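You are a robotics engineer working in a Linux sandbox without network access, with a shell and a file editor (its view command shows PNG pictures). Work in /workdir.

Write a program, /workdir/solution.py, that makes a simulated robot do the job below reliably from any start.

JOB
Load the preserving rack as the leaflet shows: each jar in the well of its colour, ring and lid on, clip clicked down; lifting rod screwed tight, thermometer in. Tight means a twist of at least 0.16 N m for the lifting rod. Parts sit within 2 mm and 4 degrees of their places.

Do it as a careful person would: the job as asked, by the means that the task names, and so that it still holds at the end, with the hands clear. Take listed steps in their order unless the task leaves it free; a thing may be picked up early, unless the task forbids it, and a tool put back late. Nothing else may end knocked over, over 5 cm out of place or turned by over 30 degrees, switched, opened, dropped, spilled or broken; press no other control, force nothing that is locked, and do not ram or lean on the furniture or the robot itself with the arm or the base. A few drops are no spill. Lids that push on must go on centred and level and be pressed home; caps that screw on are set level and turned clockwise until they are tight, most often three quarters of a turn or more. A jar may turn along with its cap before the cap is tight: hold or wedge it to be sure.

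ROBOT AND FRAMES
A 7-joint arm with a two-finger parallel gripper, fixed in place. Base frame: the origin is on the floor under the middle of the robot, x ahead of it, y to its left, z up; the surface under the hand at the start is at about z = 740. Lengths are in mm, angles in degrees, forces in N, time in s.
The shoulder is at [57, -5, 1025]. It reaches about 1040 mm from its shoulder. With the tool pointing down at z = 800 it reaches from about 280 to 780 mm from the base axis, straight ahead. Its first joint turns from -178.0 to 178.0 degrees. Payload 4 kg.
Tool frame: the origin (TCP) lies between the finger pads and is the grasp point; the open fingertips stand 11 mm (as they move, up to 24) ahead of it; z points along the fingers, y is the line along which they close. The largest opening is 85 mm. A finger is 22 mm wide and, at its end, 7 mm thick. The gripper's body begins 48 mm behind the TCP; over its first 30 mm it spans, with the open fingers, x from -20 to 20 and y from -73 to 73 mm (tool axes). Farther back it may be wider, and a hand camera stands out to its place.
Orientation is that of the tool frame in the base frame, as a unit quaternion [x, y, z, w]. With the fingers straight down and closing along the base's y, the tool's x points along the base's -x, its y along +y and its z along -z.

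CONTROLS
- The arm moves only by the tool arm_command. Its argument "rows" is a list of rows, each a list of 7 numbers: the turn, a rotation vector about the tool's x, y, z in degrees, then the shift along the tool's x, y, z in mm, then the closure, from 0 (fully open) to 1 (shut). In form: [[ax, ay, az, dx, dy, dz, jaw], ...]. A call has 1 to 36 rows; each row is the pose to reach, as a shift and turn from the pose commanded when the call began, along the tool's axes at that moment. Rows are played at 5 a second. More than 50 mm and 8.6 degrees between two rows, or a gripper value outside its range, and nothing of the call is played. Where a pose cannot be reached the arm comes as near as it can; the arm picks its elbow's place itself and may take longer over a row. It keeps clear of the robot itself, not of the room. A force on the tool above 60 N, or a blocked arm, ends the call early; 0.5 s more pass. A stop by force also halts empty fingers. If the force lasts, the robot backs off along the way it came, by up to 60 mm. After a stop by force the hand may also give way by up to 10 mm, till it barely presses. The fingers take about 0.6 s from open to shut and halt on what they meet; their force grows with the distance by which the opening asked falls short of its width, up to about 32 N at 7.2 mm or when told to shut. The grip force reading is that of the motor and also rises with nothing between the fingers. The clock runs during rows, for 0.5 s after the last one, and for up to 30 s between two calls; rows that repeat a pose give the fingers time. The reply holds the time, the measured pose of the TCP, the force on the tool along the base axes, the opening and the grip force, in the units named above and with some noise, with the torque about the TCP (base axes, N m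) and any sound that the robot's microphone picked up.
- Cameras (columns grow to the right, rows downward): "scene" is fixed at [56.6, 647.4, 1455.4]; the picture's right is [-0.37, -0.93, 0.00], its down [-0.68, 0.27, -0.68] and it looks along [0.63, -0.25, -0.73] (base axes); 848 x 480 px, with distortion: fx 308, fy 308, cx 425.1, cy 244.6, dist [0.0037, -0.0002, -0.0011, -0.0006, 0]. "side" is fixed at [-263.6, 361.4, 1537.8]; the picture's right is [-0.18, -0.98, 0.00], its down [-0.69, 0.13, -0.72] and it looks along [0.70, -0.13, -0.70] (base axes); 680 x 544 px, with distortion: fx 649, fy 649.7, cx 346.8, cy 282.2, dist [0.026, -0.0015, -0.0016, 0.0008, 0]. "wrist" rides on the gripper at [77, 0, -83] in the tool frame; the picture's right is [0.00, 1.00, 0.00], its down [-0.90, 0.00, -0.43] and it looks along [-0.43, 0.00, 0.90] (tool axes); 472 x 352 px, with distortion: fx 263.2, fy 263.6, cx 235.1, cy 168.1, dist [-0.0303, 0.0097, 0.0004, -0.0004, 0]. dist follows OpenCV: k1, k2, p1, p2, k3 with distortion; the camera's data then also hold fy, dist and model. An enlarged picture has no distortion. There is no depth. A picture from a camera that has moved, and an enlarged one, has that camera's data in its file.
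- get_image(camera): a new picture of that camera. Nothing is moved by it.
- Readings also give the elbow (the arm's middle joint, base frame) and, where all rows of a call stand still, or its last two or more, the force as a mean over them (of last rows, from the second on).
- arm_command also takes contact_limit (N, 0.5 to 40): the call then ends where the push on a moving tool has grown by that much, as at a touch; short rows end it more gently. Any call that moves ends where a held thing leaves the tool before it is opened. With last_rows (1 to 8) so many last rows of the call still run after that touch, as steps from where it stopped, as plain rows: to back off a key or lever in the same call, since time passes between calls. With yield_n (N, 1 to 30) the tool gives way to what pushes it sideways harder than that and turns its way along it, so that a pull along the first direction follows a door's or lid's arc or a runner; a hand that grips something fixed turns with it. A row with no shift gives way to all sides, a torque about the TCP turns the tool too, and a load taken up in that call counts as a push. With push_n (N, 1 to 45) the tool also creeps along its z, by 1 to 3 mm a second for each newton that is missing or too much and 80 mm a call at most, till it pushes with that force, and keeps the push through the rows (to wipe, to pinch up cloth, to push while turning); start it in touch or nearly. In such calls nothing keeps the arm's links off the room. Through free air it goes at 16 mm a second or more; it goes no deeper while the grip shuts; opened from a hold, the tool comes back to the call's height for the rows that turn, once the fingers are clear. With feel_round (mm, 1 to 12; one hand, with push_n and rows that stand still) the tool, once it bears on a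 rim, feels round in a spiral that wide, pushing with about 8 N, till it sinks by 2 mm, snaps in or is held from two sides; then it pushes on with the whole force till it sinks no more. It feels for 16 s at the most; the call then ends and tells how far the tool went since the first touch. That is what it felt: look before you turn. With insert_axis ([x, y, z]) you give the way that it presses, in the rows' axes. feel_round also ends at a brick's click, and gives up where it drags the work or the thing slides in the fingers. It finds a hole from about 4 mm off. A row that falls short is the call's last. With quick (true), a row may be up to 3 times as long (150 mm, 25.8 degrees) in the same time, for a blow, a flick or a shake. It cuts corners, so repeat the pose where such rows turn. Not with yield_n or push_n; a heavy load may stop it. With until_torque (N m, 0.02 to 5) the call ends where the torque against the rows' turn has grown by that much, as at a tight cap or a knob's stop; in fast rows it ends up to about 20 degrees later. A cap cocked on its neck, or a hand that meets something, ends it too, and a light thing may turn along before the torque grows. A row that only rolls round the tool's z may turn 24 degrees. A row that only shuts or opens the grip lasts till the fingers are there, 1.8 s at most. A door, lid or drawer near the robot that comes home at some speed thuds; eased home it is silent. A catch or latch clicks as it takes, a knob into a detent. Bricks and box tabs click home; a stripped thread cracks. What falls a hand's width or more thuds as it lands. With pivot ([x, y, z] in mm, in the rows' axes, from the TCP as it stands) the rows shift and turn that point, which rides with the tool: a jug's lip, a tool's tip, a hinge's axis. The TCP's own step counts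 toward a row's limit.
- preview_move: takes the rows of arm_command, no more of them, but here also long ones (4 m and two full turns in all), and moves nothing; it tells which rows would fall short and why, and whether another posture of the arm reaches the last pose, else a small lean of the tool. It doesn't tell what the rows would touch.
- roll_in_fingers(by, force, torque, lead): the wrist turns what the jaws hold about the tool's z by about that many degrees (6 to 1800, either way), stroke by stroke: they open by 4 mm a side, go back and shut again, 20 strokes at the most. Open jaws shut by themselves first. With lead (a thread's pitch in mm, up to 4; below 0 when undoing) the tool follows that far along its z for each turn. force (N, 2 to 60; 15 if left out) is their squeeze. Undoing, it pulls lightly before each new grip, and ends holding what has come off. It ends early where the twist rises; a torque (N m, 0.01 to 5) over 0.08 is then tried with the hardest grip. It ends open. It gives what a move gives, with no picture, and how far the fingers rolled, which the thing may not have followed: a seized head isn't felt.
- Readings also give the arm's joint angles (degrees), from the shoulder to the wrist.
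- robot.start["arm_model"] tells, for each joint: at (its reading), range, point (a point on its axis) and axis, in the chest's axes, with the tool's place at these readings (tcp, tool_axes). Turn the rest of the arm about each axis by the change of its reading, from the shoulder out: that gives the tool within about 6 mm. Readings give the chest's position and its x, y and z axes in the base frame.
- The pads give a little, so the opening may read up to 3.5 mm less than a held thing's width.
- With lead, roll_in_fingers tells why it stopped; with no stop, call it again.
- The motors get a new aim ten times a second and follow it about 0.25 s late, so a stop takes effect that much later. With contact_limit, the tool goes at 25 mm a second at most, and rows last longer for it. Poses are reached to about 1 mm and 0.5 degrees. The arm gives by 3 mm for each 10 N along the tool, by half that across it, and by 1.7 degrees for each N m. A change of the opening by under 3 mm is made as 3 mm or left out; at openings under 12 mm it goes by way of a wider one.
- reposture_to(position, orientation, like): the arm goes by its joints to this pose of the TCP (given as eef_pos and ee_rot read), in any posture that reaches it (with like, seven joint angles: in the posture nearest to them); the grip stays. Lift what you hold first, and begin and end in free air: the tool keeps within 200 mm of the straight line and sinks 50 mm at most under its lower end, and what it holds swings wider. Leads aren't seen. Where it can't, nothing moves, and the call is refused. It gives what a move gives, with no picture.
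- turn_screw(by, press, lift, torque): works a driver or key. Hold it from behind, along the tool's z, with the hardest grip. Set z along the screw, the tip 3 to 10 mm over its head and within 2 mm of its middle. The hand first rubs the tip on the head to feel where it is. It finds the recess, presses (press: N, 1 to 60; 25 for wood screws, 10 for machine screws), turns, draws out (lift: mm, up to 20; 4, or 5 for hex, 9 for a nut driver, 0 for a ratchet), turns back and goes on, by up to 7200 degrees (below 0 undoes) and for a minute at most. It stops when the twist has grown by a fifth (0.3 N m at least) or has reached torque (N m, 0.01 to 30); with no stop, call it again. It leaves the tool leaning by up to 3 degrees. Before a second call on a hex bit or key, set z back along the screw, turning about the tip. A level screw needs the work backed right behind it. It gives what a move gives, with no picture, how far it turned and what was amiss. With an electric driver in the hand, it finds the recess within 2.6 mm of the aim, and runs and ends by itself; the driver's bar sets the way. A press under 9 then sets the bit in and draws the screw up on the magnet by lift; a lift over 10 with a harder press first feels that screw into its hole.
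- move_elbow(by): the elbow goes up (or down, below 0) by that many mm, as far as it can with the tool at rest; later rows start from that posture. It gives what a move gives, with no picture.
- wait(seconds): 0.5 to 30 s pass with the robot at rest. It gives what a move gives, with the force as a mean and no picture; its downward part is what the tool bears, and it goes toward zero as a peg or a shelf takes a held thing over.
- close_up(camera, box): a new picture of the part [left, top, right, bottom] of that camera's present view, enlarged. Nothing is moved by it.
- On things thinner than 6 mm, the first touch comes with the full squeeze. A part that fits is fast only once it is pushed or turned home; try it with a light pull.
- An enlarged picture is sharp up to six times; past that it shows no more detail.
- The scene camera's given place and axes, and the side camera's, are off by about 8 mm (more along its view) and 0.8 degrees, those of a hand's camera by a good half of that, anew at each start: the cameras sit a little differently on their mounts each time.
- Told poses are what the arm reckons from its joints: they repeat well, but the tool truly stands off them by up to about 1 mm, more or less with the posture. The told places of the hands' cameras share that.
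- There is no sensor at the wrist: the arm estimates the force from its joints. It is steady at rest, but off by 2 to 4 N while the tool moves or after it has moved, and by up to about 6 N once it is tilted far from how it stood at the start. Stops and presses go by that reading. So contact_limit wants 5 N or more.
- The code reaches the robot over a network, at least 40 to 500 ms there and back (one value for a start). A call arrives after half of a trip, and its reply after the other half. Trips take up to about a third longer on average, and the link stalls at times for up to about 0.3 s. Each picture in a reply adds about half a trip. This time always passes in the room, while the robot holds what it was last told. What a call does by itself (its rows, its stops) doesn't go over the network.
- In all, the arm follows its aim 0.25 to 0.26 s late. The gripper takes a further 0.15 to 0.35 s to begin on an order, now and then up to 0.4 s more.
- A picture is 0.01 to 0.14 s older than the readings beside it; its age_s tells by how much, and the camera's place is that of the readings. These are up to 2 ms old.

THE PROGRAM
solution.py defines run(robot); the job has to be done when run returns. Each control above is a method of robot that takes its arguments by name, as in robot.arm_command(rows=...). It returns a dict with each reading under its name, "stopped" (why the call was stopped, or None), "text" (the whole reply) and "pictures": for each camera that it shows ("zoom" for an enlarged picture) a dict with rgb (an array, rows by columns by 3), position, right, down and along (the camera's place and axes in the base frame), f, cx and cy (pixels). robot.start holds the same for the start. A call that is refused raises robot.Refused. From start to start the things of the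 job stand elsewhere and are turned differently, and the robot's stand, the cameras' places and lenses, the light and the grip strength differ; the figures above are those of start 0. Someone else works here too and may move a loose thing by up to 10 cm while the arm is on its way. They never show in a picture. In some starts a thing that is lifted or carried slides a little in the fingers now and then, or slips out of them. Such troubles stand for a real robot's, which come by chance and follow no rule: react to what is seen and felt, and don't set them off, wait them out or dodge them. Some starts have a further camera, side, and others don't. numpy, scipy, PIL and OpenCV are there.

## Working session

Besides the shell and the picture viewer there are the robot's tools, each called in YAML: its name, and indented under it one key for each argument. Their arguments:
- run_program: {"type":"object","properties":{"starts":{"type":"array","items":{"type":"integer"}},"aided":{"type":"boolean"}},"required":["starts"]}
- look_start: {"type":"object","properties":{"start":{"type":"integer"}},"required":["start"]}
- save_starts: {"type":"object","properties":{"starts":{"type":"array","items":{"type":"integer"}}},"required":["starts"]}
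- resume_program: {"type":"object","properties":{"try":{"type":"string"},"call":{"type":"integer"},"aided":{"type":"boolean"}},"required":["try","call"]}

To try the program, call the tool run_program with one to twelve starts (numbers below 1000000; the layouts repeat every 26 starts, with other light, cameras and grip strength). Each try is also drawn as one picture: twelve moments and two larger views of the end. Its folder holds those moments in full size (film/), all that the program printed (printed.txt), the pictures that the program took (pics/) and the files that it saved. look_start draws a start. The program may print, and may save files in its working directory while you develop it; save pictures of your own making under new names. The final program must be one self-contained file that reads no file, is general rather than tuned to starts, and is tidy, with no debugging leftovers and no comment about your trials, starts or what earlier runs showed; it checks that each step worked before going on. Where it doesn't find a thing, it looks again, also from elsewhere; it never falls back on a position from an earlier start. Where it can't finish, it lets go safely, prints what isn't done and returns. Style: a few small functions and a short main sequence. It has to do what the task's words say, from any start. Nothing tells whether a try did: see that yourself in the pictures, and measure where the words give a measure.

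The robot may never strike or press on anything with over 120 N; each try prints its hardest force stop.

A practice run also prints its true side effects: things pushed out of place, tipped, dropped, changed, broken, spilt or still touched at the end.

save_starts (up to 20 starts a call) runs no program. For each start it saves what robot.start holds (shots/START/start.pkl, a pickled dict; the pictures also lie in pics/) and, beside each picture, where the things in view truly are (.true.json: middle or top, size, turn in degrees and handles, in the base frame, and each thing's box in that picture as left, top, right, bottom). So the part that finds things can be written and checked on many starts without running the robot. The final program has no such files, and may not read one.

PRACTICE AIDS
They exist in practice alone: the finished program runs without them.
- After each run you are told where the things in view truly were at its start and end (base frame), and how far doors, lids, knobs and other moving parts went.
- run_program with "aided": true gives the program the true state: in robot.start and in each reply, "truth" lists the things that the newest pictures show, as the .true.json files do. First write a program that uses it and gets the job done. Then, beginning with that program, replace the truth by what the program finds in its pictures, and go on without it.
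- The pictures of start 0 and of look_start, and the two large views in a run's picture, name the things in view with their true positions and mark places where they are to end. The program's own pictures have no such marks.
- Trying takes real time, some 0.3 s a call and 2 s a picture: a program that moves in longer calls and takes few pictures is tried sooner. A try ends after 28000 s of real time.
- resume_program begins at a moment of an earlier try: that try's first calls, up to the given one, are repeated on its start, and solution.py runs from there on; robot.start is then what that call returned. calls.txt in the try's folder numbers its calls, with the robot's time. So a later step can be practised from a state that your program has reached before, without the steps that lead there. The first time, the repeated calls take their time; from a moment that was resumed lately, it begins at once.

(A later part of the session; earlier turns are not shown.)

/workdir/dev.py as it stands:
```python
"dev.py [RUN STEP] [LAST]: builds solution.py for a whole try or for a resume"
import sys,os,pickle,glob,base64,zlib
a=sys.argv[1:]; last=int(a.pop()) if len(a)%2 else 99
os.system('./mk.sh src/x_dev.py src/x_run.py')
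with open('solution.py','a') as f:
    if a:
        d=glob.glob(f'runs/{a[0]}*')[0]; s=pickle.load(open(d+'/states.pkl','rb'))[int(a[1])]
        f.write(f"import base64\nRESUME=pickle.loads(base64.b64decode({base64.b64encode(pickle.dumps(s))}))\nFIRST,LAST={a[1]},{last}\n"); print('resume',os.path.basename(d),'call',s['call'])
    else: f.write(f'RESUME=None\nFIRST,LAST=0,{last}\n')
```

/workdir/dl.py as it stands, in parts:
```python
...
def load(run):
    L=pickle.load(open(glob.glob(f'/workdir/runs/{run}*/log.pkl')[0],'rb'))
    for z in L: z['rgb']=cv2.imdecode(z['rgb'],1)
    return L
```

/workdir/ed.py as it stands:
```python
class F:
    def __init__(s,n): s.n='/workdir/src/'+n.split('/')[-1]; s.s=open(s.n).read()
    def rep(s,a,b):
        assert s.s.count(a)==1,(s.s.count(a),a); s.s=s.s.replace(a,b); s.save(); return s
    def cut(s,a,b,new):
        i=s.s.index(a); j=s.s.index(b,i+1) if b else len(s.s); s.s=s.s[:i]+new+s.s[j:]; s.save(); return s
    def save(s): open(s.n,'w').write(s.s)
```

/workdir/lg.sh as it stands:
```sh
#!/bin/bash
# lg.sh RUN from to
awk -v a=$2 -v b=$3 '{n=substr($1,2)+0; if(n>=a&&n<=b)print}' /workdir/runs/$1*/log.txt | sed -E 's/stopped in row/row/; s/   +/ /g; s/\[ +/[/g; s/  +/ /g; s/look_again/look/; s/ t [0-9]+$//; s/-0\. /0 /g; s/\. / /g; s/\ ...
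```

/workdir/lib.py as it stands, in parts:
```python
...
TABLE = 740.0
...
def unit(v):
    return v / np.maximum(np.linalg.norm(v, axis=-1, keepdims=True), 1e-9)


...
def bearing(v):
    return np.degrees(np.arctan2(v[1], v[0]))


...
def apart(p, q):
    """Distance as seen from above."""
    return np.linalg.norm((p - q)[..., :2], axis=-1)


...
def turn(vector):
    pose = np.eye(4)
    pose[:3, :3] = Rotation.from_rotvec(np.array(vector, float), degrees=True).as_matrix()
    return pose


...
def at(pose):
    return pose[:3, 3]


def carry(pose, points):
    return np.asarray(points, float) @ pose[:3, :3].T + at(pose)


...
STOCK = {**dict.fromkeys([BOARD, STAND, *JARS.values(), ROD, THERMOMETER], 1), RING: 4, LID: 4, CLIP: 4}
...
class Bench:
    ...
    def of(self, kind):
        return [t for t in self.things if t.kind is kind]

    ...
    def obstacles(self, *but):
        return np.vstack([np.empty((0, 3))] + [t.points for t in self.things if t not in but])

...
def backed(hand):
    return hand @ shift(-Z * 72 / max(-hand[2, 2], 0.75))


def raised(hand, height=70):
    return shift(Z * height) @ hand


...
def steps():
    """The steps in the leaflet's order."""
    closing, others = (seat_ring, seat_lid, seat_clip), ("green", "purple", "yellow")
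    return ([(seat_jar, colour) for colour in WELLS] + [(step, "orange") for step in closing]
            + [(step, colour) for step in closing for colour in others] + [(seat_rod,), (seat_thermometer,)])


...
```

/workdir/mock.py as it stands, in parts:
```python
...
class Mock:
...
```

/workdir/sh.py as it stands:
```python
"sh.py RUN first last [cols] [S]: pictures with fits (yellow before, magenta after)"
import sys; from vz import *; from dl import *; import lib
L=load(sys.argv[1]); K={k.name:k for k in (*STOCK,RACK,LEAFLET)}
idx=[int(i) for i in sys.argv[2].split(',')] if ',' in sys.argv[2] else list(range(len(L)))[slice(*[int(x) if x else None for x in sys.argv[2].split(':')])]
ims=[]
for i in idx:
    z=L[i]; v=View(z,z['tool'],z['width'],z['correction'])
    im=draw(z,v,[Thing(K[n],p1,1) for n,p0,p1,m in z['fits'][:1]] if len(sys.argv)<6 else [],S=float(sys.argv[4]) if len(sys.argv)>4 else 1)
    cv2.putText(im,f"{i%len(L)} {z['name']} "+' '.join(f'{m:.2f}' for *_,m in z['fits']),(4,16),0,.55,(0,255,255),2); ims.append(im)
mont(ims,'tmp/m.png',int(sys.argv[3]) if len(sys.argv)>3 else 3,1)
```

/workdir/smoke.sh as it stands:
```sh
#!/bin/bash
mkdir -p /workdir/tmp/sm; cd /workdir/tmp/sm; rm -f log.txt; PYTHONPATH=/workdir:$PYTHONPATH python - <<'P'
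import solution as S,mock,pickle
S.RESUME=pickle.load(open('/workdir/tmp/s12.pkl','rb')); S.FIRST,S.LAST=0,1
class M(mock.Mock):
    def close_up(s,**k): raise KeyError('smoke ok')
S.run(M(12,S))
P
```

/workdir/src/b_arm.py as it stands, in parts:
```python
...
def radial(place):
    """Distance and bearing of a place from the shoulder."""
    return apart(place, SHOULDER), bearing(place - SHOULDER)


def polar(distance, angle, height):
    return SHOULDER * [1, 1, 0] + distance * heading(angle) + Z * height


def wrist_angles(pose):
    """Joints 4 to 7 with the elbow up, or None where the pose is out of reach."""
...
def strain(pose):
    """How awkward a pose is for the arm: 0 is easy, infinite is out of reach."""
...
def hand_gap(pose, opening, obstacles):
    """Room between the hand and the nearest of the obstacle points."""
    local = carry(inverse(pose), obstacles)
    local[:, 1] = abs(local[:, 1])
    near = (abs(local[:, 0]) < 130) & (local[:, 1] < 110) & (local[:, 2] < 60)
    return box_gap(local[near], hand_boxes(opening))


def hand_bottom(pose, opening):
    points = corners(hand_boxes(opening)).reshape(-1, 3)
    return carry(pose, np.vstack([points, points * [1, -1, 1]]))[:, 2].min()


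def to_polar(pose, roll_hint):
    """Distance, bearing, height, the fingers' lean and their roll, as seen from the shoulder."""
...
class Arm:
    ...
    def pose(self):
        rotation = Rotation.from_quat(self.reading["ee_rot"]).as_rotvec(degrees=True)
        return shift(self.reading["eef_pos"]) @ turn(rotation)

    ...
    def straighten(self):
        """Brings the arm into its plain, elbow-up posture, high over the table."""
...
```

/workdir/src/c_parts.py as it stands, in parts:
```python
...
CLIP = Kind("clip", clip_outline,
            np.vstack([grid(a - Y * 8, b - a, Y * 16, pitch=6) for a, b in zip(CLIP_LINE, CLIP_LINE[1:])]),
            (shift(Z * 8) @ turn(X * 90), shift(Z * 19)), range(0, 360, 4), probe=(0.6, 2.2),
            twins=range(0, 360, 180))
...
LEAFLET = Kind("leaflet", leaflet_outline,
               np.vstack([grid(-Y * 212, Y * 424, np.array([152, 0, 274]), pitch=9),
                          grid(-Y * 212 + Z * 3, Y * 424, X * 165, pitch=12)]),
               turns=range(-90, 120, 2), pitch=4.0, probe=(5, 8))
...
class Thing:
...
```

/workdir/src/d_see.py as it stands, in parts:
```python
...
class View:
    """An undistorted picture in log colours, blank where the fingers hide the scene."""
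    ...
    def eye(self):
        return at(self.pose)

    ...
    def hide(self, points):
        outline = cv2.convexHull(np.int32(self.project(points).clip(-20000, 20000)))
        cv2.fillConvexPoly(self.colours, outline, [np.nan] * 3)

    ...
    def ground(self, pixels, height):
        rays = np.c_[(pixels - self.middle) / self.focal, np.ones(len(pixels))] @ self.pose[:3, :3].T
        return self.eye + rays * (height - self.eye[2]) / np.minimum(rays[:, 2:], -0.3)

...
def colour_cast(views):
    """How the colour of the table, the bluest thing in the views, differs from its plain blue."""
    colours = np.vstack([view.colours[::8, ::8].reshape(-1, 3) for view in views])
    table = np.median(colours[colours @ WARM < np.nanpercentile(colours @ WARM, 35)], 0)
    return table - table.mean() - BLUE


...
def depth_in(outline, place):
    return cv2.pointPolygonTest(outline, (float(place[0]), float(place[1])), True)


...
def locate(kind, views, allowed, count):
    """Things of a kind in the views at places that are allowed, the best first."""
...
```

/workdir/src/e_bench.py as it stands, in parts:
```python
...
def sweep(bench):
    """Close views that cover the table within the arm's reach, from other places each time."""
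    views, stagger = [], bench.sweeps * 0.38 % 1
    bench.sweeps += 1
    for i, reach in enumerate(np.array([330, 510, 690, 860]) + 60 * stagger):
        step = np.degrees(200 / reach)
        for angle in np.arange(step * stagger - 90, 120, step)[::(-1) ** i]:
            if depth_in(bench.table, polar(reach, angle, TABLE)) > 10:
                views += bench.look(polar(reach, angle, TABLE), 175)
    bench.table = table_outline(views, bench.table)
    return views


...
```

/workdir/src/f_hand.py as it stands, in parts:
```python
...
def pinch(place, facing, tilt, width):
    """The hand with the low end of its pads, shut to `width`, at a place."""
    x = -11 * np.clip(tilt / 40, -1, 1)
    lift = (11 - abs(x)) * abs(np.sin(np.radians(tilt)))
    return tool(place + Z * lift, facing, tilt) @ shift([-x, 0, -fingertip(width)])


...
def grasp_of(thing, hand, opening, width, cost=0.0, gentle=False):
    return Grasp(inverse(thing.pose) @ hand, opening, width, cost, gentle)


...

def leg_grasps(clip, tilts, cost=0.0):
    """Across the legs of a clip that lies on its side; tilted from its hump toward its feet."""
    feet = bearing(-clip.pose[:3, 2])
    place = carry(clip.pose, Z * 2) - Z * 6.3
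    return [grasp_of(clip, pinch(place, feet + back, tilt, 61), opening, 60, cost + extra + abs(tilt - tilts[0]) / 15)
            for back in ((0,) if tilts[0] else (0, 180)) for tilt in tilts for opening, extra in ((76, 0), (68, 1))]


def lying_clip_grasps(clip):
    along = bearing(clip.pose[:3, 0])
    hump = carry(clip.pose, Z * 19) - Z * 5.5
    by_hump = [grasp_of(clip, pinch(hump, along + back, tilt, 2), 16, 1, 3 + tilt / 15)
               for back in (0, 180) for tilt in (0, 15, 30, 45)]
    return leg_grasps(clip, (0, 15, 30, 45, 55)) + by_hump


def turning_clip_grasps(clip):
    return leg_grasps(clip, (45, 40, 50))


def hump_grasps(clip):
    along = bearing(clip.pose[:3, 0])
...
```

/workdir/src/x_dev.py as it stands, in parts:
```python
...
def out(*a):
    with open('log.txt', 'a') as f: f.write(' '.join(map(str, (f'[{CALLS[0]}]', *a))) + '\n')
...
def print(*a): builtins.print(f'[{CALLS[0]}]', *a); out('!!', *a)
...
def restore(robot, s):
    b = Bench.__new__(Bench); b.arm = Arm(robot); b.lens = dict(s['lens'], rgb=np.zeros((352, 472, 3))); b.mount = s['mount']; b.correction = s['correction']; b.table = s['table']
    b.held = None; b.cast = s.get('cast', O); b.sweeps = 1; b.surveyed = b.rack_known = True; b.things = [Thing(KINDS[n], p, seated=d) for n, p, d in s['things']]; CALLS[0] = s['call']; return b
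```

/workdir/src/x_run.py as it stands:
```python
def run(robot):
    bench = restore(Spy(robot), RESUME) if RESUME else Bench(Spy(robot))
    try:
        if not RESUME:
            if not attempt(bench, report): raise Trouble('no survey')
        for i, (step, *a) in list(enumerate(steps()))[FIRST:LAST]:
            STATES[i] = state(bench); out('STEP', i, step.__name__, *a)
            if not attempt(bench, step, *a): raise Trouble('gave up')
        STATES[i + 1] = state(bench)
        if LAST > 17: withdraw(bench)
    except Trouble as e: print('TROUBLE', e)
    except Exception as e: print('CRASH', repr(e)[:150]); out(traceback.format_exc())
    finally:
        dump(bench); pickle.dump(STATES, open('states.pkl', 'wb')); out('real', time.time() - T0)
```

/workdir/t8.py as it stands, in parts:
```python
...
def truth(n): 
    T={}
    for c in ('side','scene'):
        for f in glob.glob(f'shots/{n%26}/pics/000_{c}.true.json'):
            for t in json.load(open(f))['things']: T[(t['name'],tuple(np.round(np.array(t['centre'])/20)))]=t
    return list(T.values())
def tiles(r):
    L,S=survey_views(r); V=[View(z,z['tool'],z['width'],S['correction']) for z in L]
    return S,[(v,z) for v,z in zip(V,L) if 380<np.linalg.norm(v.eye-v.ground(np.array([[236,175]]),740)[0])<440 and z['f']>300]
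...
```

```bash
cd /workdir && cat > t4.py <<'P'
"dry run of the planning with a mock robot"
import sys,pickle,time,os,glob,mock,numpy as np, solution as S
def dry(s,n=12,verbose=True,first=0):
    m=mock.Mock(n,S); b=S.restore(m,s); b.arm.straighten()
    S.look_again=lambda *a:0; S.regauge=lambda *a:True; S.check_rack=lambda b:0; S.holds=lambda *a:True; b.picture=lambda *a:None; S.confirm=lambda b,t,*a:setattr(t,'seated',True)
    S.press_down=lambda arm,*a:setattr(arm,'snaps',arm.snaps+1)
    m.roll_in_fingers=lambda **k:{'text':'rose to the torque'}
    S.out=lambda *a:print(*a) if verbose and a[0] in('approach','STEP','  lower') else 0
    for i,(step,*a) in list(enumerate(S.steps()))[first:]:
        S.out('STEP',i,step.__name__,*a)
        try: step(b,*a)
        except S.Trouble as e: print(n,'FAILS at',i,step.__name__,e); return
    print(n,'ok',m.n)
if __name__=='__main__':
    v='-v' in sys.argv
    for r in [a for a in sys.argv[1:] if a[0]!='-']:
        r,_,k=r.partition(':'); k=int(k or 0)
        d=glob.glob(f'/workdir/runs/{r}*')[0]; dry(pickle.load(open(d+'/states.pkl','rb'))[k],int(d.split('start')[1])%26,v,k)
P
cat > t12.py <<'P'
"offline: the survey of a run, with the present code"
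import sys; from t8 import *
for r in sys.argv[1:]:
    S,T=tiles(r); L=load(r); W=[View(z,z['tool'],z['width'],np.eye(4)) for z in L[:5]]; cast=colour_cast(W); T=[v for v,z in T]
    P={n:p for n,p,_ in S['things']}; leaf=Thing(LEAFLET,P['leaflet']); s=f'{r} cast {cast}'
    for v in T: v.hide(leaf.points); v.colours-=cast
    for k in STOCK:
        f=locate(k,T,lambda p:depth_in(S['table'],p)>0 and apart(p,at(P['rack']))>100,STOCK[k])
        s+=f' | {k.name[:5]} '+' '.join(f'{t.match*100:.0f}' for t in f[:STOCK[k]+1])
    print(s,flush=True)
P
(python t12.py 025_start2 025_start3 025_start5 > tmp/o1.txt 2>&1 &) ; cd tmp/sm; time PYTHONPATH=/workdir python ../../t4.py 025_start5 025_start6 025_start3 2>&1 | tail; PYTHONPATH=/workdir python ../../t4.py -v 025_start6 | grep -v lower | grep -i -A3 "ring\|rod\|thermo" | cut -c1-90 | head -40; cat ../o1.txt
```

```text
Traceback (most recent call last):
  File "/workdir/tmp/sm/../../t4.py", line 2, in <module>
    import sys,pickle,time,os,glob,mock,numpy as np, solution as S
  File "/workdir/mock.py", line 1, in <module>
    import pickle,numpy as np,json,cv2
ModuleNotFoundError: No module named 'cv2'
real	0m0.141s
user	0m0.122s
sys	0m0.020s
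Traceback (most recent call last):
  File "/workdir/tmp/sm/../../t4.py", line 2, in <module>
    import sys,pickle,time,os,glob,mock,numpy as np, solution as S
  File "/workdir/mock.py", line 1, in <module>
    import pickle,numpy as np,json,cv2
ModuleNotFoundError: No module named 'cv2'
```

```bash
cd /workdir; time python t4.py 025_start5 025_start6 025_start3 2>&1 | tail; python t4.py -v 025_start6 | grep -v lower | grep -i -A3 "ring\|rod\|thermo" | cut -c1-90 | head -40; cat tmp/o1.txt
```

```text
5 ok 360
6 FAILS at 15 seat_clip no clip can be taken
3 FAILS at 2 seat_jar no orange jar was found
STEP 4 seat_ring orange
approach ring polar [632.  52. 774.  -0.  -0.  76.] open 39 cost 0.0 t 2
approach ring polar [617.  43. 772.  -0.  -0.  86.] open 19 cost 0.0 t 3
STEP 5 seat_lid orange
approach lid polar [468.  25. 763.  -0.  -0.   5.] open 70 cost 0.0 t 4
STEP 6 seat_clip orange
--
STEP 7 seat_ring green
approach ring polar [715.  50. 774.  -1.  -3.  78.] open 39 cost 0.8 t 6
approach ring polar [703.  42. 772.  -0.  -0.  86.] open 19 cost 0.0 t 6
STEP 8 seat_ring purple
approach ring polar [660.  60. 774.  -0.  -0.  69.] open 39 cost 0.0 t 6
approach ring polar [617.  43. 772.  -0.  -0.  86.] open 19 cost 0.0 t 6
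STEP 9 seat_ring yellow
approach ring polar [739.  57. 774.  -2.  -6.  71.] open 39 cost 1.5 t 6
approach ring polar [702.  42. 772.  -3.   0.  86.] open 19 cost 1.5 t 6
STEP 10 seat_lid green
approach lid polar [609.  -2. 763.  -0.  -0.   2.] open 70 cost 0.0 t 7
STEP 11 seat_lid purple
--
approach lifting rod polar [651.   5. 767.   0.   0. -64.] open 20 cost 3.0 t 8
approach lid polar [714.   3. 763.   0.   0.  -3.] open 70 cost 0.0 t 9
STEP 13 seat_clip green
approach clip polar [766.   6. 763.  32. -32.  45.] open 76 cost 0.0 t 11
025_start2 cast [-0.01  0.01 -0.  ] | ring  96 53 | stand 100 57 | purpl 49 | green 100 | orang 89 24 | yello 94 | lifti 95 48 | therm 84 39 | ring 93 91 88 87 17 | lid 94 93 92 90 36 | clip 100 99 98 96 35
025_start3 cast [ 0.06 -0.01 -0.05] | ring  98 60 | stand 100 68 | purpl 62 | green 81 | orang 26 25 | yello 84 | lifti 93 38 | therm 89 39 | ring 87 83 83 82 | lid 98 95 92 90 36 | clip 100 100 99 92 39
real	0m32.260s
user	0m31.856s
sys	0m0.195s
```

```bash
cd /workdir && python - <<'P'
from ed import F
f=F('f_hand.py')
f.cut('def lying_clip_grasps(','def turning_clip_grasps(','''def lying_clip_grasps(clip):
    """Across both legs, or between a foot and a corner, so that any way of leaning finds a grasp."""
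    tilts = 0, 20, 35, 45, 52, 58
    grasps = leg_grasps(clip, tilts)
    for (x, z), side in itertools.product([(-28.2, 8), (-11, 19), (30.7, 9)], (1, -1)):
        corner, foot = carry(clip.pose, [(side * x, 0, z), (side * 30.7, 0, -18.8)]) - Z * 6.3
        width, across = apart(corner, foot), bearing(corner - foot)
        grasps += [grasp_of(clip, pinch((corner + foot) / 2, across + back, tilt, width), width + 14, width,
                            3 + tilt / 15) for back in (90, -90) for tilt in tilts]
    return grasps


''')
f.rep('def leg_grasps(clip, tilts, cost=0.0):','def leg_grasps(clip, tilts):')
f.rep('''opening, 60, cost + extra + abs(tilt - tilts[0]) / 15)
            for back in ((0,) if tilts[0] else (0, 180)) for tilt in tilts for opening, extra in ((76, 0), (68, 1))]''','''opening, 60, cost + abs(tilt - tilts[0]) / 15)
            for back in ((0,) if tilts[0] else (0, 180)) for tilt in tilts for opening, cost in ((76, 0), (68, 1))]''')
F('e_bench.py').rep('polar(reach, angle, TABLE)) > 10:','polar(reach, angle, TABLE)) > -45:')
P
python dev.py; python t4.py -v 025_start6 | grep -v lower | tail -14 | cut -c1-90; cat tmp/o1.txt | tail -1; python - <<'P'
from t8 import *
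S,T=tiles('025_start3'); print([ (round(radial(v.ground(np.array([[236,176]]),740)[0])[0]),round(radial(v.ground(np.array([[236,176]]),740)[0])[1])) for v,z in T])
print([radial(np.array(t['centre'])) for t in truth(3) if 'orange' in t['name']])
print([(a,r,round(depth_in(S['table'],polar(r,a,740)))) for r in (330,510) for a in np.arange(-90,120,np.degrees(200/r)).round()])
P
```

```text
approach lid polar [609.  -2. 763.  -0.  -0.   2.] open 70 cost 0.0 t 7
STEP 11 seat_lid purple
approach lid polar [713.  12. 763.  -0.  -0.   3.] open 70 cost 0.0 t 8
STEP 12 seat_lid yellow
approach lifting rod polar [651.   5. 767.   0.   0. -64.] open 20 cost 3.0 t 9
approach lid polar [714.   3. 763.   0.   0.  -3.] open 70 cost 0.0 t 9
STEP 13 seat_clip green
approach clip polar [766.   6. 763.  32. -32.  45.] open 76 cost 0.0 t 11
approach clip polar [680.  -1. 794.   0.   0. -30.] open 32 cost 0.0 t 11
STEP 14 seat_clip purple
approach clip polar [ 557.    5.  763.  -35.   19. -119.] open 76 cost 0.3 t 13
approach clip polar [505.  60. 794.   0.   0.  -0.] open 32 cost 0.0 t 13
STEP 15 seat_clip yellow
6 FAILS at 15 seat_clip no clip can be taken
025_start5 cast [ 0.07  0.01 -0.08] | ring  97 59 | stand 98 57 | purpl 55 | green 78 | orang 88 26 | yello 81 | lifti 92 46 | therm 73 28 | ring 90 82 81 80 14 | lid 98 95 95 89 44 | clip 100 100 100 99 43
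[(524, 89), (523, 66), (524, 44), (523, 21), (525, -1), (701, -8), (702, 9), (701, 26), (701, 42), (702, 59), (702, 75), (859, 69), (859, 56), (860, 43), (860, 29), (860, 16), (860, 3), (858, -11)]
[(np.float64(384.66868861398115), np.float64(44.78935470084462))]
[(np.float64(-90.0), 330, -564), (np.float64(-55.0), 330, -390), (np.float64(-21.0), 330, -198), (np.float64(14.0), 330, -47), (np.float64(49.0), 330, 3), (np.float64(84.0), 330, -68), (np.float64(118.0), 330, -229), (np.float64(-90.0), 510, -694), (np.float64(-68.0), 510, -534), (np.float64(-45.0), 510, -336), (np.float64(-23.0), 510, -144), (np.float64(-0.0), 510, 28), (np.float64(22.0), 510, 139), (np.float64(45.0), 510, 183), (np.float64(67.0), 510, 149), (np.float64(90.0), 510, 35), (np.float64(112.0), 510, -135)]
```

```bash
cd /workdir && cat > t13.py <<'P'
import pickle,mock,solution as S; from solution import *
s=pickle.load(open('runs/025_start6/states.pkl','rb'))[0]; b=restore(mock.Mock(6,S),s)
clip=max(b.of(CLIP),key=lambda t:radial(t.place)[0]); ob=b.obstacles(clip); print(radial(clip.place))
for g in lying_clip_grasps(clip):
    h=clip.pose@g.pose
    if wrist_angles(h): print(to_polar(h,0).round(),round(g.opening),[round(strain(p),1) for p in (h,backed(h),raised(h))],round(hand_bottom(h,g.opening)-740,1),[round(hand_gap(p,g.opening,ob)) for p in (h,backed(h),raised(h))])
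P
python t13.py; python sh.py 025_start6 32:48 6 .45 n
```

```text
[169] (np.float64(947.4600617778033), np.float64(23.275030589978513))
[169] [942.  23. 761. -25. -53. -25.] 79 [np.float64(0.5), np.float64(0.7), np.float64(0.2)] 4.0 [-18, -5, -14]
[169] [934.  23. 764.  -5. -45.  -7.] 70 [np.float64(0.3), np.float64(0.6), np.float64(0.3)] 4.2 [-13, 13, -4]
[169] [931.  23. 763.  -6. -52.  -7.] 70 [np.float64(0.9), np.float64(2.3), np.float64(0.7)] 3.8 [-15, 15, -6]
[169] [929.  23. 762.  -7. -58.  -7.] 70 [np.float64(2.5), np.float64(2.7), np.float64(1.5)] 3.5 [-13, 17, -6]
```

View /workdir/tmp/m.png

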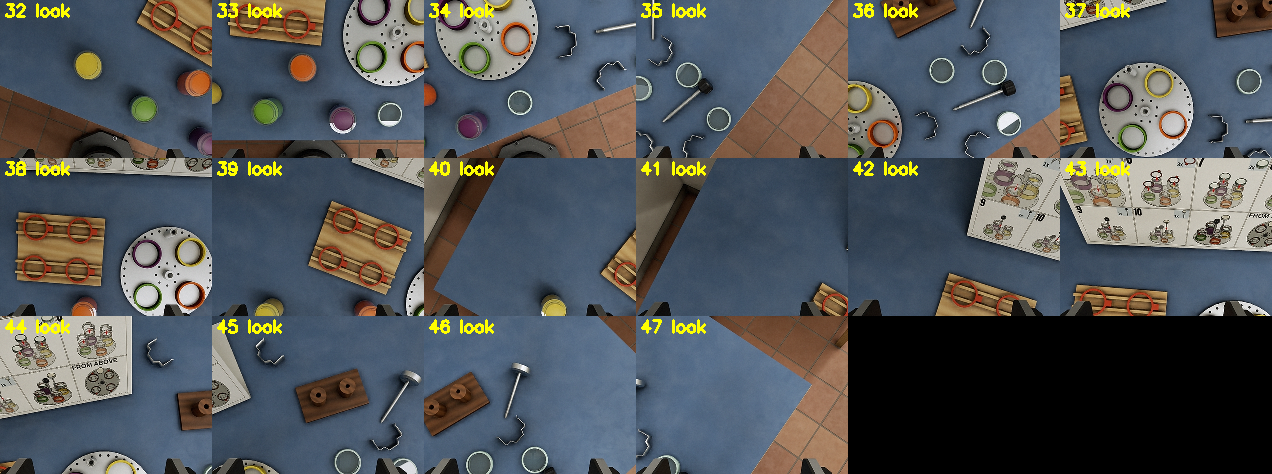

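```bash
cd /workdir && python - <<'P'
from ed import F
f=F('f_hand.py')
f.cut('def lying_clip_grasps(','def turning_clip_grasps(','''def lying_clip_grasps(clip):
    """Across both legs, or between a foot and a corner, so that any way of leaning finds a grasp."""
    tilts = 0, 20, 35, 45, 52, 58
    grasps = leg_grasps(clip, tilts)
    corners_and_skews = ((-28.2, 8), 0), ((-11, 19), 0), ((-11, 19), 11), ((30.7, 9), 0), ((28.2, 8), 23)
    for ((x, z), skew), side in itertools.product(corners_and_skews, (1, -1)):
        corner, foot = np.array([(side * x, 0, z), (side * 30.7, 0, -18.8)])
        across = carry(turn(Y * skew * side), foot - corner)
        place, width = carry(clip.pose, (corner + foot) / 2) - Z * 6.3, (foot - corner) @ unit(across)
        grasps += [grasp_of(clip, pinch(place, bearing(clip.pose[:3, :3] @ across) + back, tilt, width),
                            width + 14, width, 3 + skew / 10 + tilt / 15) for back in (90, -90) for tilt in tilts]
    return grasps


''')
P
python dev.py; python t13.py; python -c "
from lib import *
for (x,z),skew in ((-11,19),11),((28.2,8),23):
    a=carry(turn(Y*skew),np.array([30.7-x,0,-18.8-z])); print(np.degrees(np.arctan2(-a[2],a[0])))"
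```

```text
[169] (np.float64(947.4600617778033), np.float64(23.275030589978513))
[169] [942.  23. 761. -25. -53. -25.] 79 [np.float64(0.5), np.float64(0.7), np.float64(0.2)] 4.0 [-18, -5, -14]
[169] [934.  23. 764.  -5. -45.  -7.] 70 [np.float64(0.3), np.float64(0.6), np.float64(0.3)] 4.2 [-13, 13, -4]
[169] [931.  23. 763.  -6. -52.  -7.] 70 [np.float64(0.9), np.float64(2.3), np.float64(0.7)] 3.8 [-15, 15, -6]
[169] [929.  23. 762.  -7. -58.  -7.] 70 [np.float64(2.5), np.float64(2.7), np.float64(1.5)] 3.5 [-13, 17, -6]
[169] [934.  23. 764.   3. -45.   4.] 69 [np.float64(0.2), np.float64(0.7), np.float64(0.1)] 4.1 [-5, 22, 2]
[169] [931.  23. 763.   4. -52.   4.] 69 [np.float64(1.1), np.float64(2.2), np.float64(0.7)] 3.8 [-5, 24, 2]
[169] [929.  23. 762.   4. -58.   4.] 69 [np.float64(2.2), np.float64(2.7), np.float64(1.8)] 3.5 [-4, 19, 3]
[169] [960.  24. 764.  22. -54.  22.] 39 [np.float64(1.4), np.float64(0.7), np.float64(0.8)] 2.3 [3, 28, 12]
53.191515122653996
107.67066705074325
```

```bash
cd /workdir && python dev.py; ./smoke.sh; python t4.py 025_start6 025_start1 025_start4
```

```text
[3] CRASH KeyError('smoke ok')
6 ok 349
1 ok 360
4 FAILS at 12 seat_lid no lid was found
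```

run_program:
  starts: [2,6,7]
  aided: true

```text
start 2: the program ran to its end; ended at 1529 s after 806 calls; force stops 0; side effects: none; picture: runs/027_start2/film.png
truly, at the start (base frame, mm): preserving rack middle [481.0, 263.0, 766.0], turned -46.0 degrees; green baby food jar middle [301.0, 217.0, 772.0], turned 169.0 degrees; rubber sealing ring middle [327.0, 526.0, 756.0], turned 27.0 degrees; glass jar lid middle [710.0, 104.0, 746.0], turned -72.0 degrees; orange baby food jar middle [176.0, 388.0, 772.0], turned -86.0 degrees; rubber sealing ring middle [369.0, 441.0, 756.0], turned 27.0 degrees; glass jar lid middle [621.0, 48.0, 746.0], turned 45.0 degrees; yellow baby food jar middle [215.0, 592.0, 772.0], turned 10.0 degrees; rubber sealing ring middle [404.0, 565.0, 756.0], turned 27.0 degrees; glass jar lid middle [568.0, 109.0, 746.0], turned -146.0 degrees; purple baby food jar middle [253.0, 318.0, 772.0], turned -134.0 degrees; rubber sealing ring middle [446.0, 480.0, 756.0], turned 27.0 degrees; glass jar lid middle [400.0, 113.0, 746.0], turned -110.0 degrees; preserving thermometer middle [781.0, 25.0, 752.0], turned 155.0 degrees; spring clip middle [880.0, 287.0, 748.0], turned -52.0 degrees; spring clip middle [676.0, -24.0, 748.0], turned -105.0 degrees
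truly, at the end (base frame, mm): preserving rack middle [481.0, 263.0, 766.0], turned -46.0 degrees; green baby food jar middle [414.0, 266.0, 779.0], turned 168.0 degrees; rubber sealing ring middle [551.0, 266.0, 804.0], turned 135.0 degrees; glass jar lid middle [546.0, 263.0, 811.0], turned -58.0 degrees; orange baby food jar middle [479.0, 197.0, 779.0], turned -152.0 degrees; rubber sealing ring middle [410.0, 261.0, 804.0], turned -47.0 degrees; glass jar lid middle [481.0, 331.0, 811.0], turned 73.0 degrees; yellow baby food jar middle [547.0, 262.0, 779.0], turned 24.0 degrees; rubber sealing ring middle [485.0, 334.0, 804.0], turned 134.0 degrees; glass jar lid middle [414.0, 266.0, 811.0], turned -117.0 degrees; purple baby food jar middle [481.0, 330.0, 779.0], turned -164.0 degrees; rubber sealing ring middle [475.0, 194.0, 804.0], turned -46.0 degrees; glass jar lid middle [478.0, 198.0, 811.0], turned -111.0 degrees; preserving thermometer middle [544.0, 323.0, 803.0], turned -125.0 degrees; spring clip middle [479.0, 197.0, 810.0], turned -46.0 degrees; spring clip middle [414.0, 266.0, 810.0], turned 134.0 degrees
[331] seat_ring: the hand met something at the ring
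[620] seat_clip: the clip did not arrive

start 6: the program ran to its end; ended at 891 s after 744 calls; force stops 0; side effects: none; picture: runs/027_start6/film.png
truly, at the start (base frame, mm): preserving rack middle [601.0, 318.0, 766.0], turned -45.0 degrees; green baby food jar middle [306.0, 393.0, 772.0], turned 56.0 degrees; rubber sealing ring middle [416.0, 540.0, 756.0], turned 39.0 degrees; glass jar lid middle [669.0, -20.0, 746.0], turned 46.0 degrees; orange baby food jar middle [420.0, 400.0, 772.0], turned 37.0 degrees; rubber sealing ring middle [475.0, 466.0, 756.0], turned 39.0 degrees; glass jar lid middle [774.0, 33.0, 746.0], turned -39.0 degrees; yellow baby food jar middle [238.0, 513.0, 772.0], turned -117.0 degrees; rubber sealing ring middle [483.0, 594.0, 756.0], turned 39.0 degrees; glass jar lid middle [758.0, 146.0, 746.0], turned -63.0 degrees; purple baby food jar middle [405.0, 273.0, 772.0], turned -78.0 degrees; rubber sealing ring middle [542.0, 520.0, 756.0], turned 39.0 degrees; glass jar lid middle [484.0, 199.0, 746.0], turned 169.0 degrees; preserving thermometer middle [912.0, 85.0, 752.0], turned 33.0 degrees; spring clip middle [827.0, 80.0, 748.0], turned -40.0 degrees; spring clip middle [637.0, 157.0, 748.0], turned 30.0 degrees
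truly, at the end (base frame, mm): preserving rack middle [601.0, 318.0, 766.0], turned -45.0 degrees; green baby food jar middle [535.0, 319.0, 779.0], turned 26.0 degrees; rubber sealing ring middle [604.0, 389.0, 804.0], turned 135.0 degrees; glass jar lid middle [669.0, -20.0, 746.0], turned 46.0 degrees; orange baby food jar middle [601.0, 252.0, 779.0], turned 7.0 degrees; rubber sealing ring middle [597.0, 248.0, 804.0], turned -45.0 degrees; glass jar lid middle [774.0, 33.0, 746.0], turned -39.0 degrees; yellow baby food jar middle [667.0, 319.0, 779.0], turned -117.0 degrees; rubber sealing ring middle [561.0, 495.0, 756.0], turned 42.0 degrees; glass jar lid middle [758.0, 146.0, 746.0], turned -63.0 degrees; purple baby food jar middle [600.0, 385.0, 779.0], turned -94.0 degrees; rubber sealing ring middle [532.0, 315.0, 804.0], turned -46.0 degrees; glass jar lid middle [600.0, 252.0, 811.0], turned 154.0 degrees; preserving thermometer middle [912.0, 85.0, 752.0], turned 33.0 degrees; spring clip middle [827.0, 80.0, 748.0], turned -40.0 degrees; spring clip middle [601.0, 252.0, 810.0], turned -45.0 degrees
[224] seat_clip: the place to set it down is not free
[409] seat_ring: no way to bring the ring to its place
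[484] seat_ring: no ring can be taken
[546] seat_ring: no ring can be taken
[611] seat_ring: no ring can be taken
[679] seat_ring: no ring can be taken
[744] seat_ring: no ring can be taken
[744] TROUBLE gave up

start 7: the program ran to its end; ended at 1259 s after 824 calls; force stops 0; side effects: none; picture: runs/027_start7/film.png
truly, at the start (base frame, mm): preserving rack middle [514.0, 8.0, 766.0], turned -178.0 degrees; green baby food jar middle [418.0, 274.0, 772.0], turned 71.0 degrees; rubber sealing ring middle [559.0, 302.0, 756.0], turned 1.0 degrees; glass jar lid middle [333.0, -165.0, 746.0], turned -144.0 degrees; orange baby food jar middle [345.0, 54.0, 772.0], turned -13.0 degrees; rubber sealing ring middle [561.0, 207.0, 756.0], turned 1.0 degrees; glass jar lid middle [353.0, -47.0, 746.0], turned 167.0 degrees; yellow baby food jar middle [368.0, 393.0, 772.0], turned 49.0 degrees; rubber sealing ring middle [644.0, 304.0, 756.0], turned 1.0 degrees; glass jar lid middle [489.0, -390.0, 746.0], turned 6.0 degrees; purple baby food jar middle [358.0, 181.0, 772.0], turned 168.0 degrees; rubber sealing ring middle [647.0, 209.0, 756.0], turned 1.0 degrees; glass jar lid middle [362.0, -287.0, 746.0], turned 71.0 degrees; preserving thermometer middle [634.0, -406.0, 752.0], turned -83.0 degrees; spring clip middle [550.0, -139.0, 748.0], turned -178.0 degrees; spring clip middle [558.0, -272.0, 748.0], turned 118.0 degrees
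truly, at the end (base frame, mm): preserving rack middle [514.0, 8.0, 766.0], turned -178.0 degrees; green baby food jar middle [559.0, 57.0, 779.0], turned 73.0 degrees; rubber sealing ring middle [562.0, -43.0, 804.0], turned 3.0 degrees; glass jar lid middle [559.0, 57.0, 811.0], turned -112.0 degrees; orange baby food jar middle [464.0, 53.0, 779.0], turned -26.0 degrees; rubber sealing ring middle [465.0, 59.0, 804.0], turned -178.0 degrees; glass jar lid middle [464.0, 53.0, 811.0], turned -176.0 degrees; yellow baby food jar middle [468.0, -39.0, 779.0], turned -24.0 degrees; rubber sealing ring middle [468.0, -44.0, 804.0], turned 3.0 degrees; glass jar lid middle [468.0, -39.0, 811.0], turned 38.0 degrees; purple baby food jar middle [562.0, -37.0, 779.0], turned 124.0 degrees; rubber sealing ring middle [559.0, 62.0, 804.0], turned -178.0 degrees; glass jar lid middle [562.0, -36.0, 811.0], turned 118.0 degrees; preserving thermometer middle [516.0, -79.0, 803.0], turned -162.0 degrees; spring clip middle [562.0, -37.0, 810.0], turned -178.0 degrees; spring clip middle [468.0, -39.0, 810.0], turned -178.0 degrees
[342] seat_ring: the hand met something at the ring
[431] seat_ring: no room for the hand at the ring
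```

```bash
cd /workdir && ./lg.sh 027_start6 200 226 200; echo; ./lg.sh 027_start6 385 420 200 | grep -v found; echo; ./lg.sh 027_start6 470 486 150; echo ==2; ./lg.sh 027_start2 312 331 200;  ./lg.sh 027_start2 605 625 200; echo ==7; ./lg.sh 027_start7 322 342 200;  ./lg.sh 027_start7 415 431 200 | grep -v found
```

```text
[201] width 53.6
[204] rackcheck #50 n 133 plain 0.94
[207] arm_ [600.7, 251.5, 828.4] F [0.2, -0.3, 1.4] w 53.6 row 1: TOUCH 
[207] lower [597 25 828 0 0 -10] err [-0.2 -0.6 0.2] [0 -0.1 -0.2]
[212] look #51 lid m 0.79 d [-0.2 0.3 0 ] [0 0 0] [600.7 251.8 805 ] yaw -14.9 tilt 0.0 TRUE [602.0, 252.0, 811.0] yaw 154.0 tilt 0 z [805.0, 817.0]
[212] STEP 6 seat_clip orange
[212] approach clip polar [600 15 763 39 10 105] open 76 cost 0.3
[215] look #52 clip m 0.89 d [-0.5 -0.6 0 ] [0 0 -0.1] [637.8 156.3 748 ] yaw 29.7 tilt 90.0 TRUE [637.0, 157.0, 748.0] yaw 30.0 tilt 90 z [740.0, 756.0]
[215] look #52 clip m 0.81 d [0.2 0.2 0 ] [0 0 0.1] [637.9 156.5 748 ] yaw 29.8 tilt 90.0 
[220] width 61.2
[224] arm_ [301.7, 443.4, 779.8] F [0.7, -1.5, 1.9] w 59.7 row 1: TOUCH 
[224] lower [505 61 765 -50 2 88] err [0.1 -0.3 15.1] [0.1 -0.3 0.1]
[224] !! seat_clip: the place to set it down is not free

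[388] look #87 ring m 0.90 d [0 0.1 1.7] [0.8 0.3 -0.4] [600.7 386 806.5] yaw 44.8 tilt 0.8 TRUE [604.0, 389.0, 804.0] yaw 135.0 tilt 0 z [803.0, 805.0]
[388] STEP 9 seat_ring yellow
[388] approach ring polar [739 57 774 -2 -6 71] open 39 cost 1.5
[391] look #88 ring m 0.75 d [4.6 -0.6 0 ] [0 0 0.9] [482.9 593.8 755 ] yaw -50.7 tilt 0.0 TRUE [486.0, 590.0, 756.0] yaw 39.0 tilt 0 z [755.0, 757.0]
[391] look #88 ring m 0.54 d [-0.2 0 0 ] [0 0 -0.1] [482.8 593.9 755 ] yaw -50.8 tilt 0.0 
[397] approach ring polar [703 42 772 -3 0 87] open 19 cost 1.5
[400] look #89 ring m 0.75 d [0.9 -0.9 0 ] [0 0 3] [557.9 498.8 755 ] yaw -47.9 tilt 0.0 TRUE [561.0, 496.0, 756.0] yaw 42.0 tilt 0 z [755.0, 757.0]
[405] width 12.1
[406] preview (row 20: joint 7 at its end (1 is at the shoulder); short by 10.0 mm and 5.0 degrees; another posture of the arm reaches the last pose)
[407] preview (row 31: joint 7 at its end (1 is at the shoulder); short by 23.0 mm and 0.0 degrees; another posture of the arm reaches the last pose)
[408] preview (row 33: joint 7 at its end (1 is at the shoulder); short by 27.0 mm and 0.0 degrees; another posture of the arm reaches the last pose)
[409] preview (row 34: joint 7 at its end (1 is at the shoulder); short by 4.0 mm and 0.0 degrees; another posture of the arm reaches the last pose)
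[409] !! seat_ring: no way to bring the ring to its place
[415] arm_ [582.9, 470.0, 772.0] F [-0.6, -0.1, 0.5] w 12.1 row 1: TOUCH 
[415] lower [704 42 772 -3 0 90] err [-0.5 -0.6 -0.3] [0 -0.1 0 ]
[418] repo [392.2, 303.6, 1029.6] F [1.3, 0.5, 0.5] w 18.9 [41.2, 20.4, -1.3, 84.4, 0.2, 75.3, 0.0]

[484] found ring board True [([483.0, 526.0, 740.0], 0.95)]
[484] found stand True [([884.0, 217.0, 740.0], 0.99)]
[484] found purple jar True []
[484] found green jar True []
[484] found orange jar True []
[484] found yellow jar True []
[484] found lifting rod True [([745.0, -1.0, 753.0], 0.87)]
[484] found thermometer True [([962.0, 72.0, 759.0], 0.82)]
[484] found ring True [([558.0, 499.0, 755.0], 0.93)]
[484] found lid True [([774.0, 33.0, 740.0], 0.88), ([759.0, 145.0, 740.0], 0.8), ([670.0, -20.0, 740.0], 0.69)]
[484] found clip True [([931.0, 375.0, 748.0], 1.0), ([613.0, 47.0, 748.0], 0.94), ([828.0, 80.0, 748.0], 0.77)]
[484] !! seat_ring: no ring can be taken
[486] repo [490.1, -131.9, 1030.3] F [1.2, -0.5, 0.3] w 18.9 [-16.2, 20.1, 1.6, 84.6, -0.7, 75.1, 0.9]
==2
[316] look #69 ring m 0.93 d [0.1 0 1 ] [0.3 0.2 0.8] [481.2 330.7 805.8] yaw 44.5 tilt 0.6 TRUE [485.0, 334.0, 804.0] yaw 135.0 tilt 0 z [803.0, 805.0]
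[316] STEP 9 seat_ring yellow
[316] approach ring polar [614 66 774 0 0 51] open 39 cost 0.0
[319] look #70 ring m 0.75 d [4.9 0.4 0 ] [0 0 -0.1] [326.6 527.6 755 ] yaw -63.6 tilt 0.0 TRUE [329.0, 522.0, 756.0] yaw 27.0 tilt 0 z [755.0, 757.0]
[319] look #70 ring m 0.48 d [-0.4 0 0 ] [0 0 0] [326.4 527.9 755 ] yaw -63.6 tilt 0.0 
[325] approach ring polar [513 49 772 0 0 68] open 19 cost 0.0
[328] look #71 ring m 0.76 d [-0.3 1.1 0 ] [0 0 0.8] [381.1 421.3 755 ] yaw -62.7 tilt 0.0 TRUE [384.0, 416.0, 756.0] yaw 27.0 tilt 0 z [755.0, 757.0]
[331] arm_ [399.9, 387.2, 779.1] F [0.5, 1.6, -1.0] w 18.8 row 1: TOUCH 
[331] !! seat_ring: the hand met something at the ring
[608] arm_ [615.2, 21.1, 766.3] F [2.7, 0.0, 2.6] w 61.2 row 1: TOUCH 
[608] lower [555 2 766 45 2 -89] err [0.4 -0.9 -0.1] [-0.1 0.1 -0.1]
[610] approach clip polar [555 4 794 0 0 0] open 32 cost 0.0
[613] look #122 clip m 0.97 d [-0.2 -0.1 0 ] [0 0 0.3] [614.4 35.9 759 ] yaw -176.0 tilt 0.0 
[618] width 15.9
[620] arm_ [593.8, 151.4, 910.5] F [0.9, 0.6, 1.2] w 0.0 row 8: the held thing left the tool heard: thud 
[620] !! seat_clip: the clip did not arrive
[622] repo [492.9, 123.1, 1030.1] F [1.4, 0.7, 0.8] w 0.0 [15.6, 20.3, -0.4, 84.4, 0.4, 75.2, -0.3]
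==7
[327] look #73 ring m 1.00 d [0.1 -0.2 1.3] [-0.1 0.1 0.8] [562.3 -37.2 805.7] yaw -87.1 tilt 0.1 TRUE [562.0, -43.0, 804.0] yaw 3.0 tilt 0 z [803.0, 805.0]
[327] STEP 9 seat_ring yellow
[327] approach ring polar [678 30 774 0 0 60] open 39 cost 0.0
[330] look #74 ring m 0.95 d [4.1 -0.5 0 ] [0 0 1] [644.1 306.4 755 ] yaw -88.3 tilt 0.0 TRUE [644.0, 300.0, 756.0] yaw 2.0 tilt 0 z [755.0, 757.0]
[330] look #74 ring m 0.52 d [-0.3 0.1 0 ] [0 0 -0.1] [644.1 306.8 755 ] yaw -88.5 tilt 0.0 
[336] approach ring polar [607 14 772 0 0 78] open 19 cost 0.0
[339] look #75 ring m 0.75 d [0.7 0.8 0 ] [0 0 5.5] [648.3 185 755 ] yaw -83.0 tilt 0.0 TRUE [649.0, 180.0, 756.0] yaw 7.0 tilt 0 z [755.0, 757.0]
[342] arm_ [653.3, 146.2, 779.0] F [-0.5, -2.8, 0.1] w 18.9 row 1: TOUCH 
[342] !! seat_ring: the hand met something at the ring
[428] approach ring polar [625 20 774 1 3 76] open 39 cost 0.8
[431] look #104 ring m 0.76 d [0.9 0.4 0 ] [0 0 0.2] [648.6 185.1 755 ] yaw -83.0 tilt 0.0 TRUE [649.0, 180.0, 756.0] yaw 7.0 tilt 0 z [755.0, 757.0]
[431] look #104 ring m 0.81 d [-0.3 -0.2 0 ] [0 0 0.1] [648.4 185.4 755 ] yaw -82.9 tilt 0.0 
[431] !! seat_ring: no room for the hand at the ring
```

```bash
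cd /workdir && for s in 2 6 7; do echo == $s; grep -E "ring" runs/027_start$s/log.txt | grep -E "look_again.*TRUE|  ring |board" | grep -v " 80[0-9]\.[0-9]\] yaw" | sed -E 's/ +/ /g; s/look_again//; s/tilt.*TRUE/T/; s/ tilt 0 z.*//' | cut -c1-130 | head -16; done
```

```text
== 2
[110] ring board [385.9 504.5 740. ] yaw 116.6 tilt 0.0 m 0.96 v5 
[110] ring [366.7 447. 755. ] yaw -63.1 T [369.0, 441.0, 756.0]
[110] ring [443.6 485.5 755. ] yaw -63.3 T [446.0, 480.0, 756.0]
[110] ring [401. 570.4 755. ] yaw -63.2 T [404.0, 565.0, 756.0]
[110] ring [324. 531.9 755. ] yaw -63.4 T [327.0, 526.0, 756.0]
[181]  #48 ring m 0.75 d [ 0.5 -0.2 0. ] [ 0. 0. -0.1] [443.7 484.9 755. ] yaw -63.5 T [446.0, 480.0, 756.0] yaw 27.0
[190]  #49 ring m 0.76 d [-0.6 1.1 0. ] [ 0. 0. -1.1] [457.6 460. 755. ] yaw -64.7 T [460.0, 455.0, 756.0] yaw 25.0
[265]  #60 ring m 0.75 d [0.8 0. 0. ] [ 0. 0. -0.4] [367.1 446.3 755. ] yaw -63.5 T [370.0, 441.0, 756.0] yaw 27.0
[274]  #61 ring m 0.76 d [0.4 0.5 0. ] [ 0. 0. -0.1] [380.7 420.3 755. ] yaw -63.5 T [383.0, 415.0, 756.0] yaw 27.0
[292]  #65 ring m 0.76 d [ 2.6 -0.2 0. ] [ 0. 0. -0.1] [402. 567.9 755. ] yaw -63.3 T [405.0, 563.0, 756.0] yaw 27.0
[301]  #66 ring m 0.76 d [-0.3 0.2 0. ] [ 0. 0. -0.5] [456.9 459.3 755. ] yaw -64.2 T [459.0, 454.0, 756.0] yaw 26.0
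[319]  #70 ring m 0.75 d [4.9 0.4 0. ] [ 0. 0. -0.1] [326.6 527.6 755. ] yaw -63.6 T [329.0, 522.0, 756.0] yaw 27.0
[328]  #71 ring m 0.76 d [-0.3 1.1 0. ] [0. 0. 0.8] [381.1 421.3 755. ] yaw -62.7 T [384.0, 416.0, 756.0] yaw 27.0
[408] found ring board True [([389.0, 499.0, 740.0], 0.95)]
[411]  #97 ring m 0.75 d [ 0.6 -0.2 0. ] [0. 0. 0.1] [381. 421.3 755. ] yaw -62.7 T [384.0, 416.0, 756.0] yaw 27.0
[420]  #98 ring m 0.76 d [ 0.4 -0.1 0. ] [0. 0. 0.3] [384.4 414.5 755. ] yaw -62.5 T [387.0, 409.0, 756.0] yaw 28.0
== 6
[98] ring board [479.7 531.4 740. ] yaw 128.6 tilt 0.0 m 0.83 v4 
[98] ring [413.5 545. 755. ] yaw -51.3 T [416.0, 540.0, 756.0]
[98] ring [472.9 470.7 755. ] yaw -51.7 T [475.0, 466.0, 756.0]
[98] ring [480.3 598.7 755. ] yaw -51.7 T [483.0, 594.0, 756.0]
[98] ring [539.9 524.5 755. ] yaw -51.3 T [542.0, 520.0, 756.0]
[169]  #44 ring m 0.73 d [-0.4 -1.7 0. ] [0. 0. 0.2] [471.4 470. 755. ] yaw -51.4 T [475.0, 466.0, 756.0] yaw 39.0
[178]  #45 ring m 0.75 d [ 0.9 -0.3 -0. ] [ 0. 0. -5.2] [490.7 446.2 755. ] yaw -57.7 T [493.0, 443.0, 756.0] yaw 32.0
[296] found ring board True [([480.0, 530.0, 740.0], 0.98)]
[337]  #78 ring m 0.77 d [-0.1 -1. 0. ] [ 0. 0. -1.2] [539.6 523.2 755. ] yaw -51.2 T [543.0, 520.0, 756.0] yaw 39.0
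[346]  #79 ring m 0.78 d [ 1.6 -0.9 0. ] [ 0. 0. -2.] [558.6 498.5 755. ] yaw -53.6 T [561.0, 495.0, 756.0] yaw 36.0
[364]  #83 ring m 0.75 d [ 0. -1.1 0. ] [ 0. 0. -0.7] [413.1 543.3 755. ] yaw -51.3 T [416.0, 540.0, 756.0] yaw 39.0
[373]  #84 ring m 0.76 d [1.4 0.2 0. ] [0. 0. 3.6] [492.2 445.5 755. ] yaw -48.6 T [495.0, 443.0, 756.0] yaw 41.0
[391]  #88 ring m 0.75 d [ 4.6 -0.6 0. ] [0. 0. 0.9] [482.9 593.8 755. ] yaw -50.7 T [486.0, 590.0, 756.0] yaw 39.0
[400]  #89 ring m 0.75 d [ 0.9 -0.9 0. ] [0. 0. 3.] [557.9 498.8 755. ] yaw -47.9 T [561.0, 496.0, 756.0] yaw 42.0
[484] found ring board True [([483.0, 526.0, 740.0], 0.95)]
[546] found ring board True [([483.0, 527.0, 740.0], 0.92)]
== 7
[122] ring board [603. 256.9 740. ] yaw 91.6 tilt 0.0 m 0.89 v5 
[122] ring [561.2 212.5 755. ] yaw -88.3 T [561.0, 207.0, 756.0]
[122] ring [558.6 308.1 755. ] yaw -88.5 T [559.0, 302.0, 756.0]
[122] ring [644.5 310.5 755. ] yaw -89.3 T [644.0, 304.0, 756.0]
[122] ring [647.2 215. 755. ] yaw -88.8 T [647.0, 209.0, 756.0]
[193]  #52 ring m 0.76 d [0.6 0.4 0. ] [ 0. 0. -0.6] [561.5 212. 755. ] yaw -88.9 T [561.0, 207.0, 756.0] yaw 1.0
[202]  #53 ring m 0.75 d [0.3 0.6 0. ] [ 0. 0. -1.6] [562.8 183. 755. ] yaw -90.3 T [562.0, 178.0, 756.0] yaw 0.0
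[276]  #64 ring m 0.77 d [1.6 0. 0. ] [0. 0. 0.] [647.3 213.4 755. ] yaw -88.8 T [647.0, 208.0, 756.0] yaw 1.0
[285]  #65 ring m 0.78 d [0.3 0.6 0. ] [0. 0. 1.] [648.7 185.4 755. ] yaw -87.8 T [648.0, 180.0, 756.0] yaw 2.0
[303]  #69 ring m 0.75 d [ 2.2 -0.1 0. ] [ 0. 0. -0.1] [558.6 305.9 755. ] yaw -88.6 T [559.0, 301.0, 756.0] yaw 1.0
[312]  #70 ring m 0.77 d [-0.3 -0.5 0. ] [ 0. 0. -1.3] [561.6 183.5 755. ] yaw -90.2 T [561.0, 178.0, 756.0] yaw 0.0
[330]  #74 ring m 0.95 d [ 4.1 -0.5 0. ] [0. 0. 1.] [644.1 306.4 755. ] yaw -88.3 T [644.0, 300.0, 756.0] yaw 2.0
[339]  #75 ring m 0.75 d [0.7 0.8 0. ] [0. 0. 5.5] [648.3 185. 755. ] yaw -83.0 T [649.0, 180.0, 756.0] yaw 7.0
[428] found ring board True [([603.0, 252.0, 740.0], 0.91)]
[431]  #104 ring m 0.76 d [0.9 0.4 0. ] [0. 0. 0.2] [648.6 185.1 755. ] yaw -83.0 T [649.0, 180.0, 756.0] yaw 7.0
[517] found ring board True [([603.0, 251.0, 740.0], 0.94)]
```

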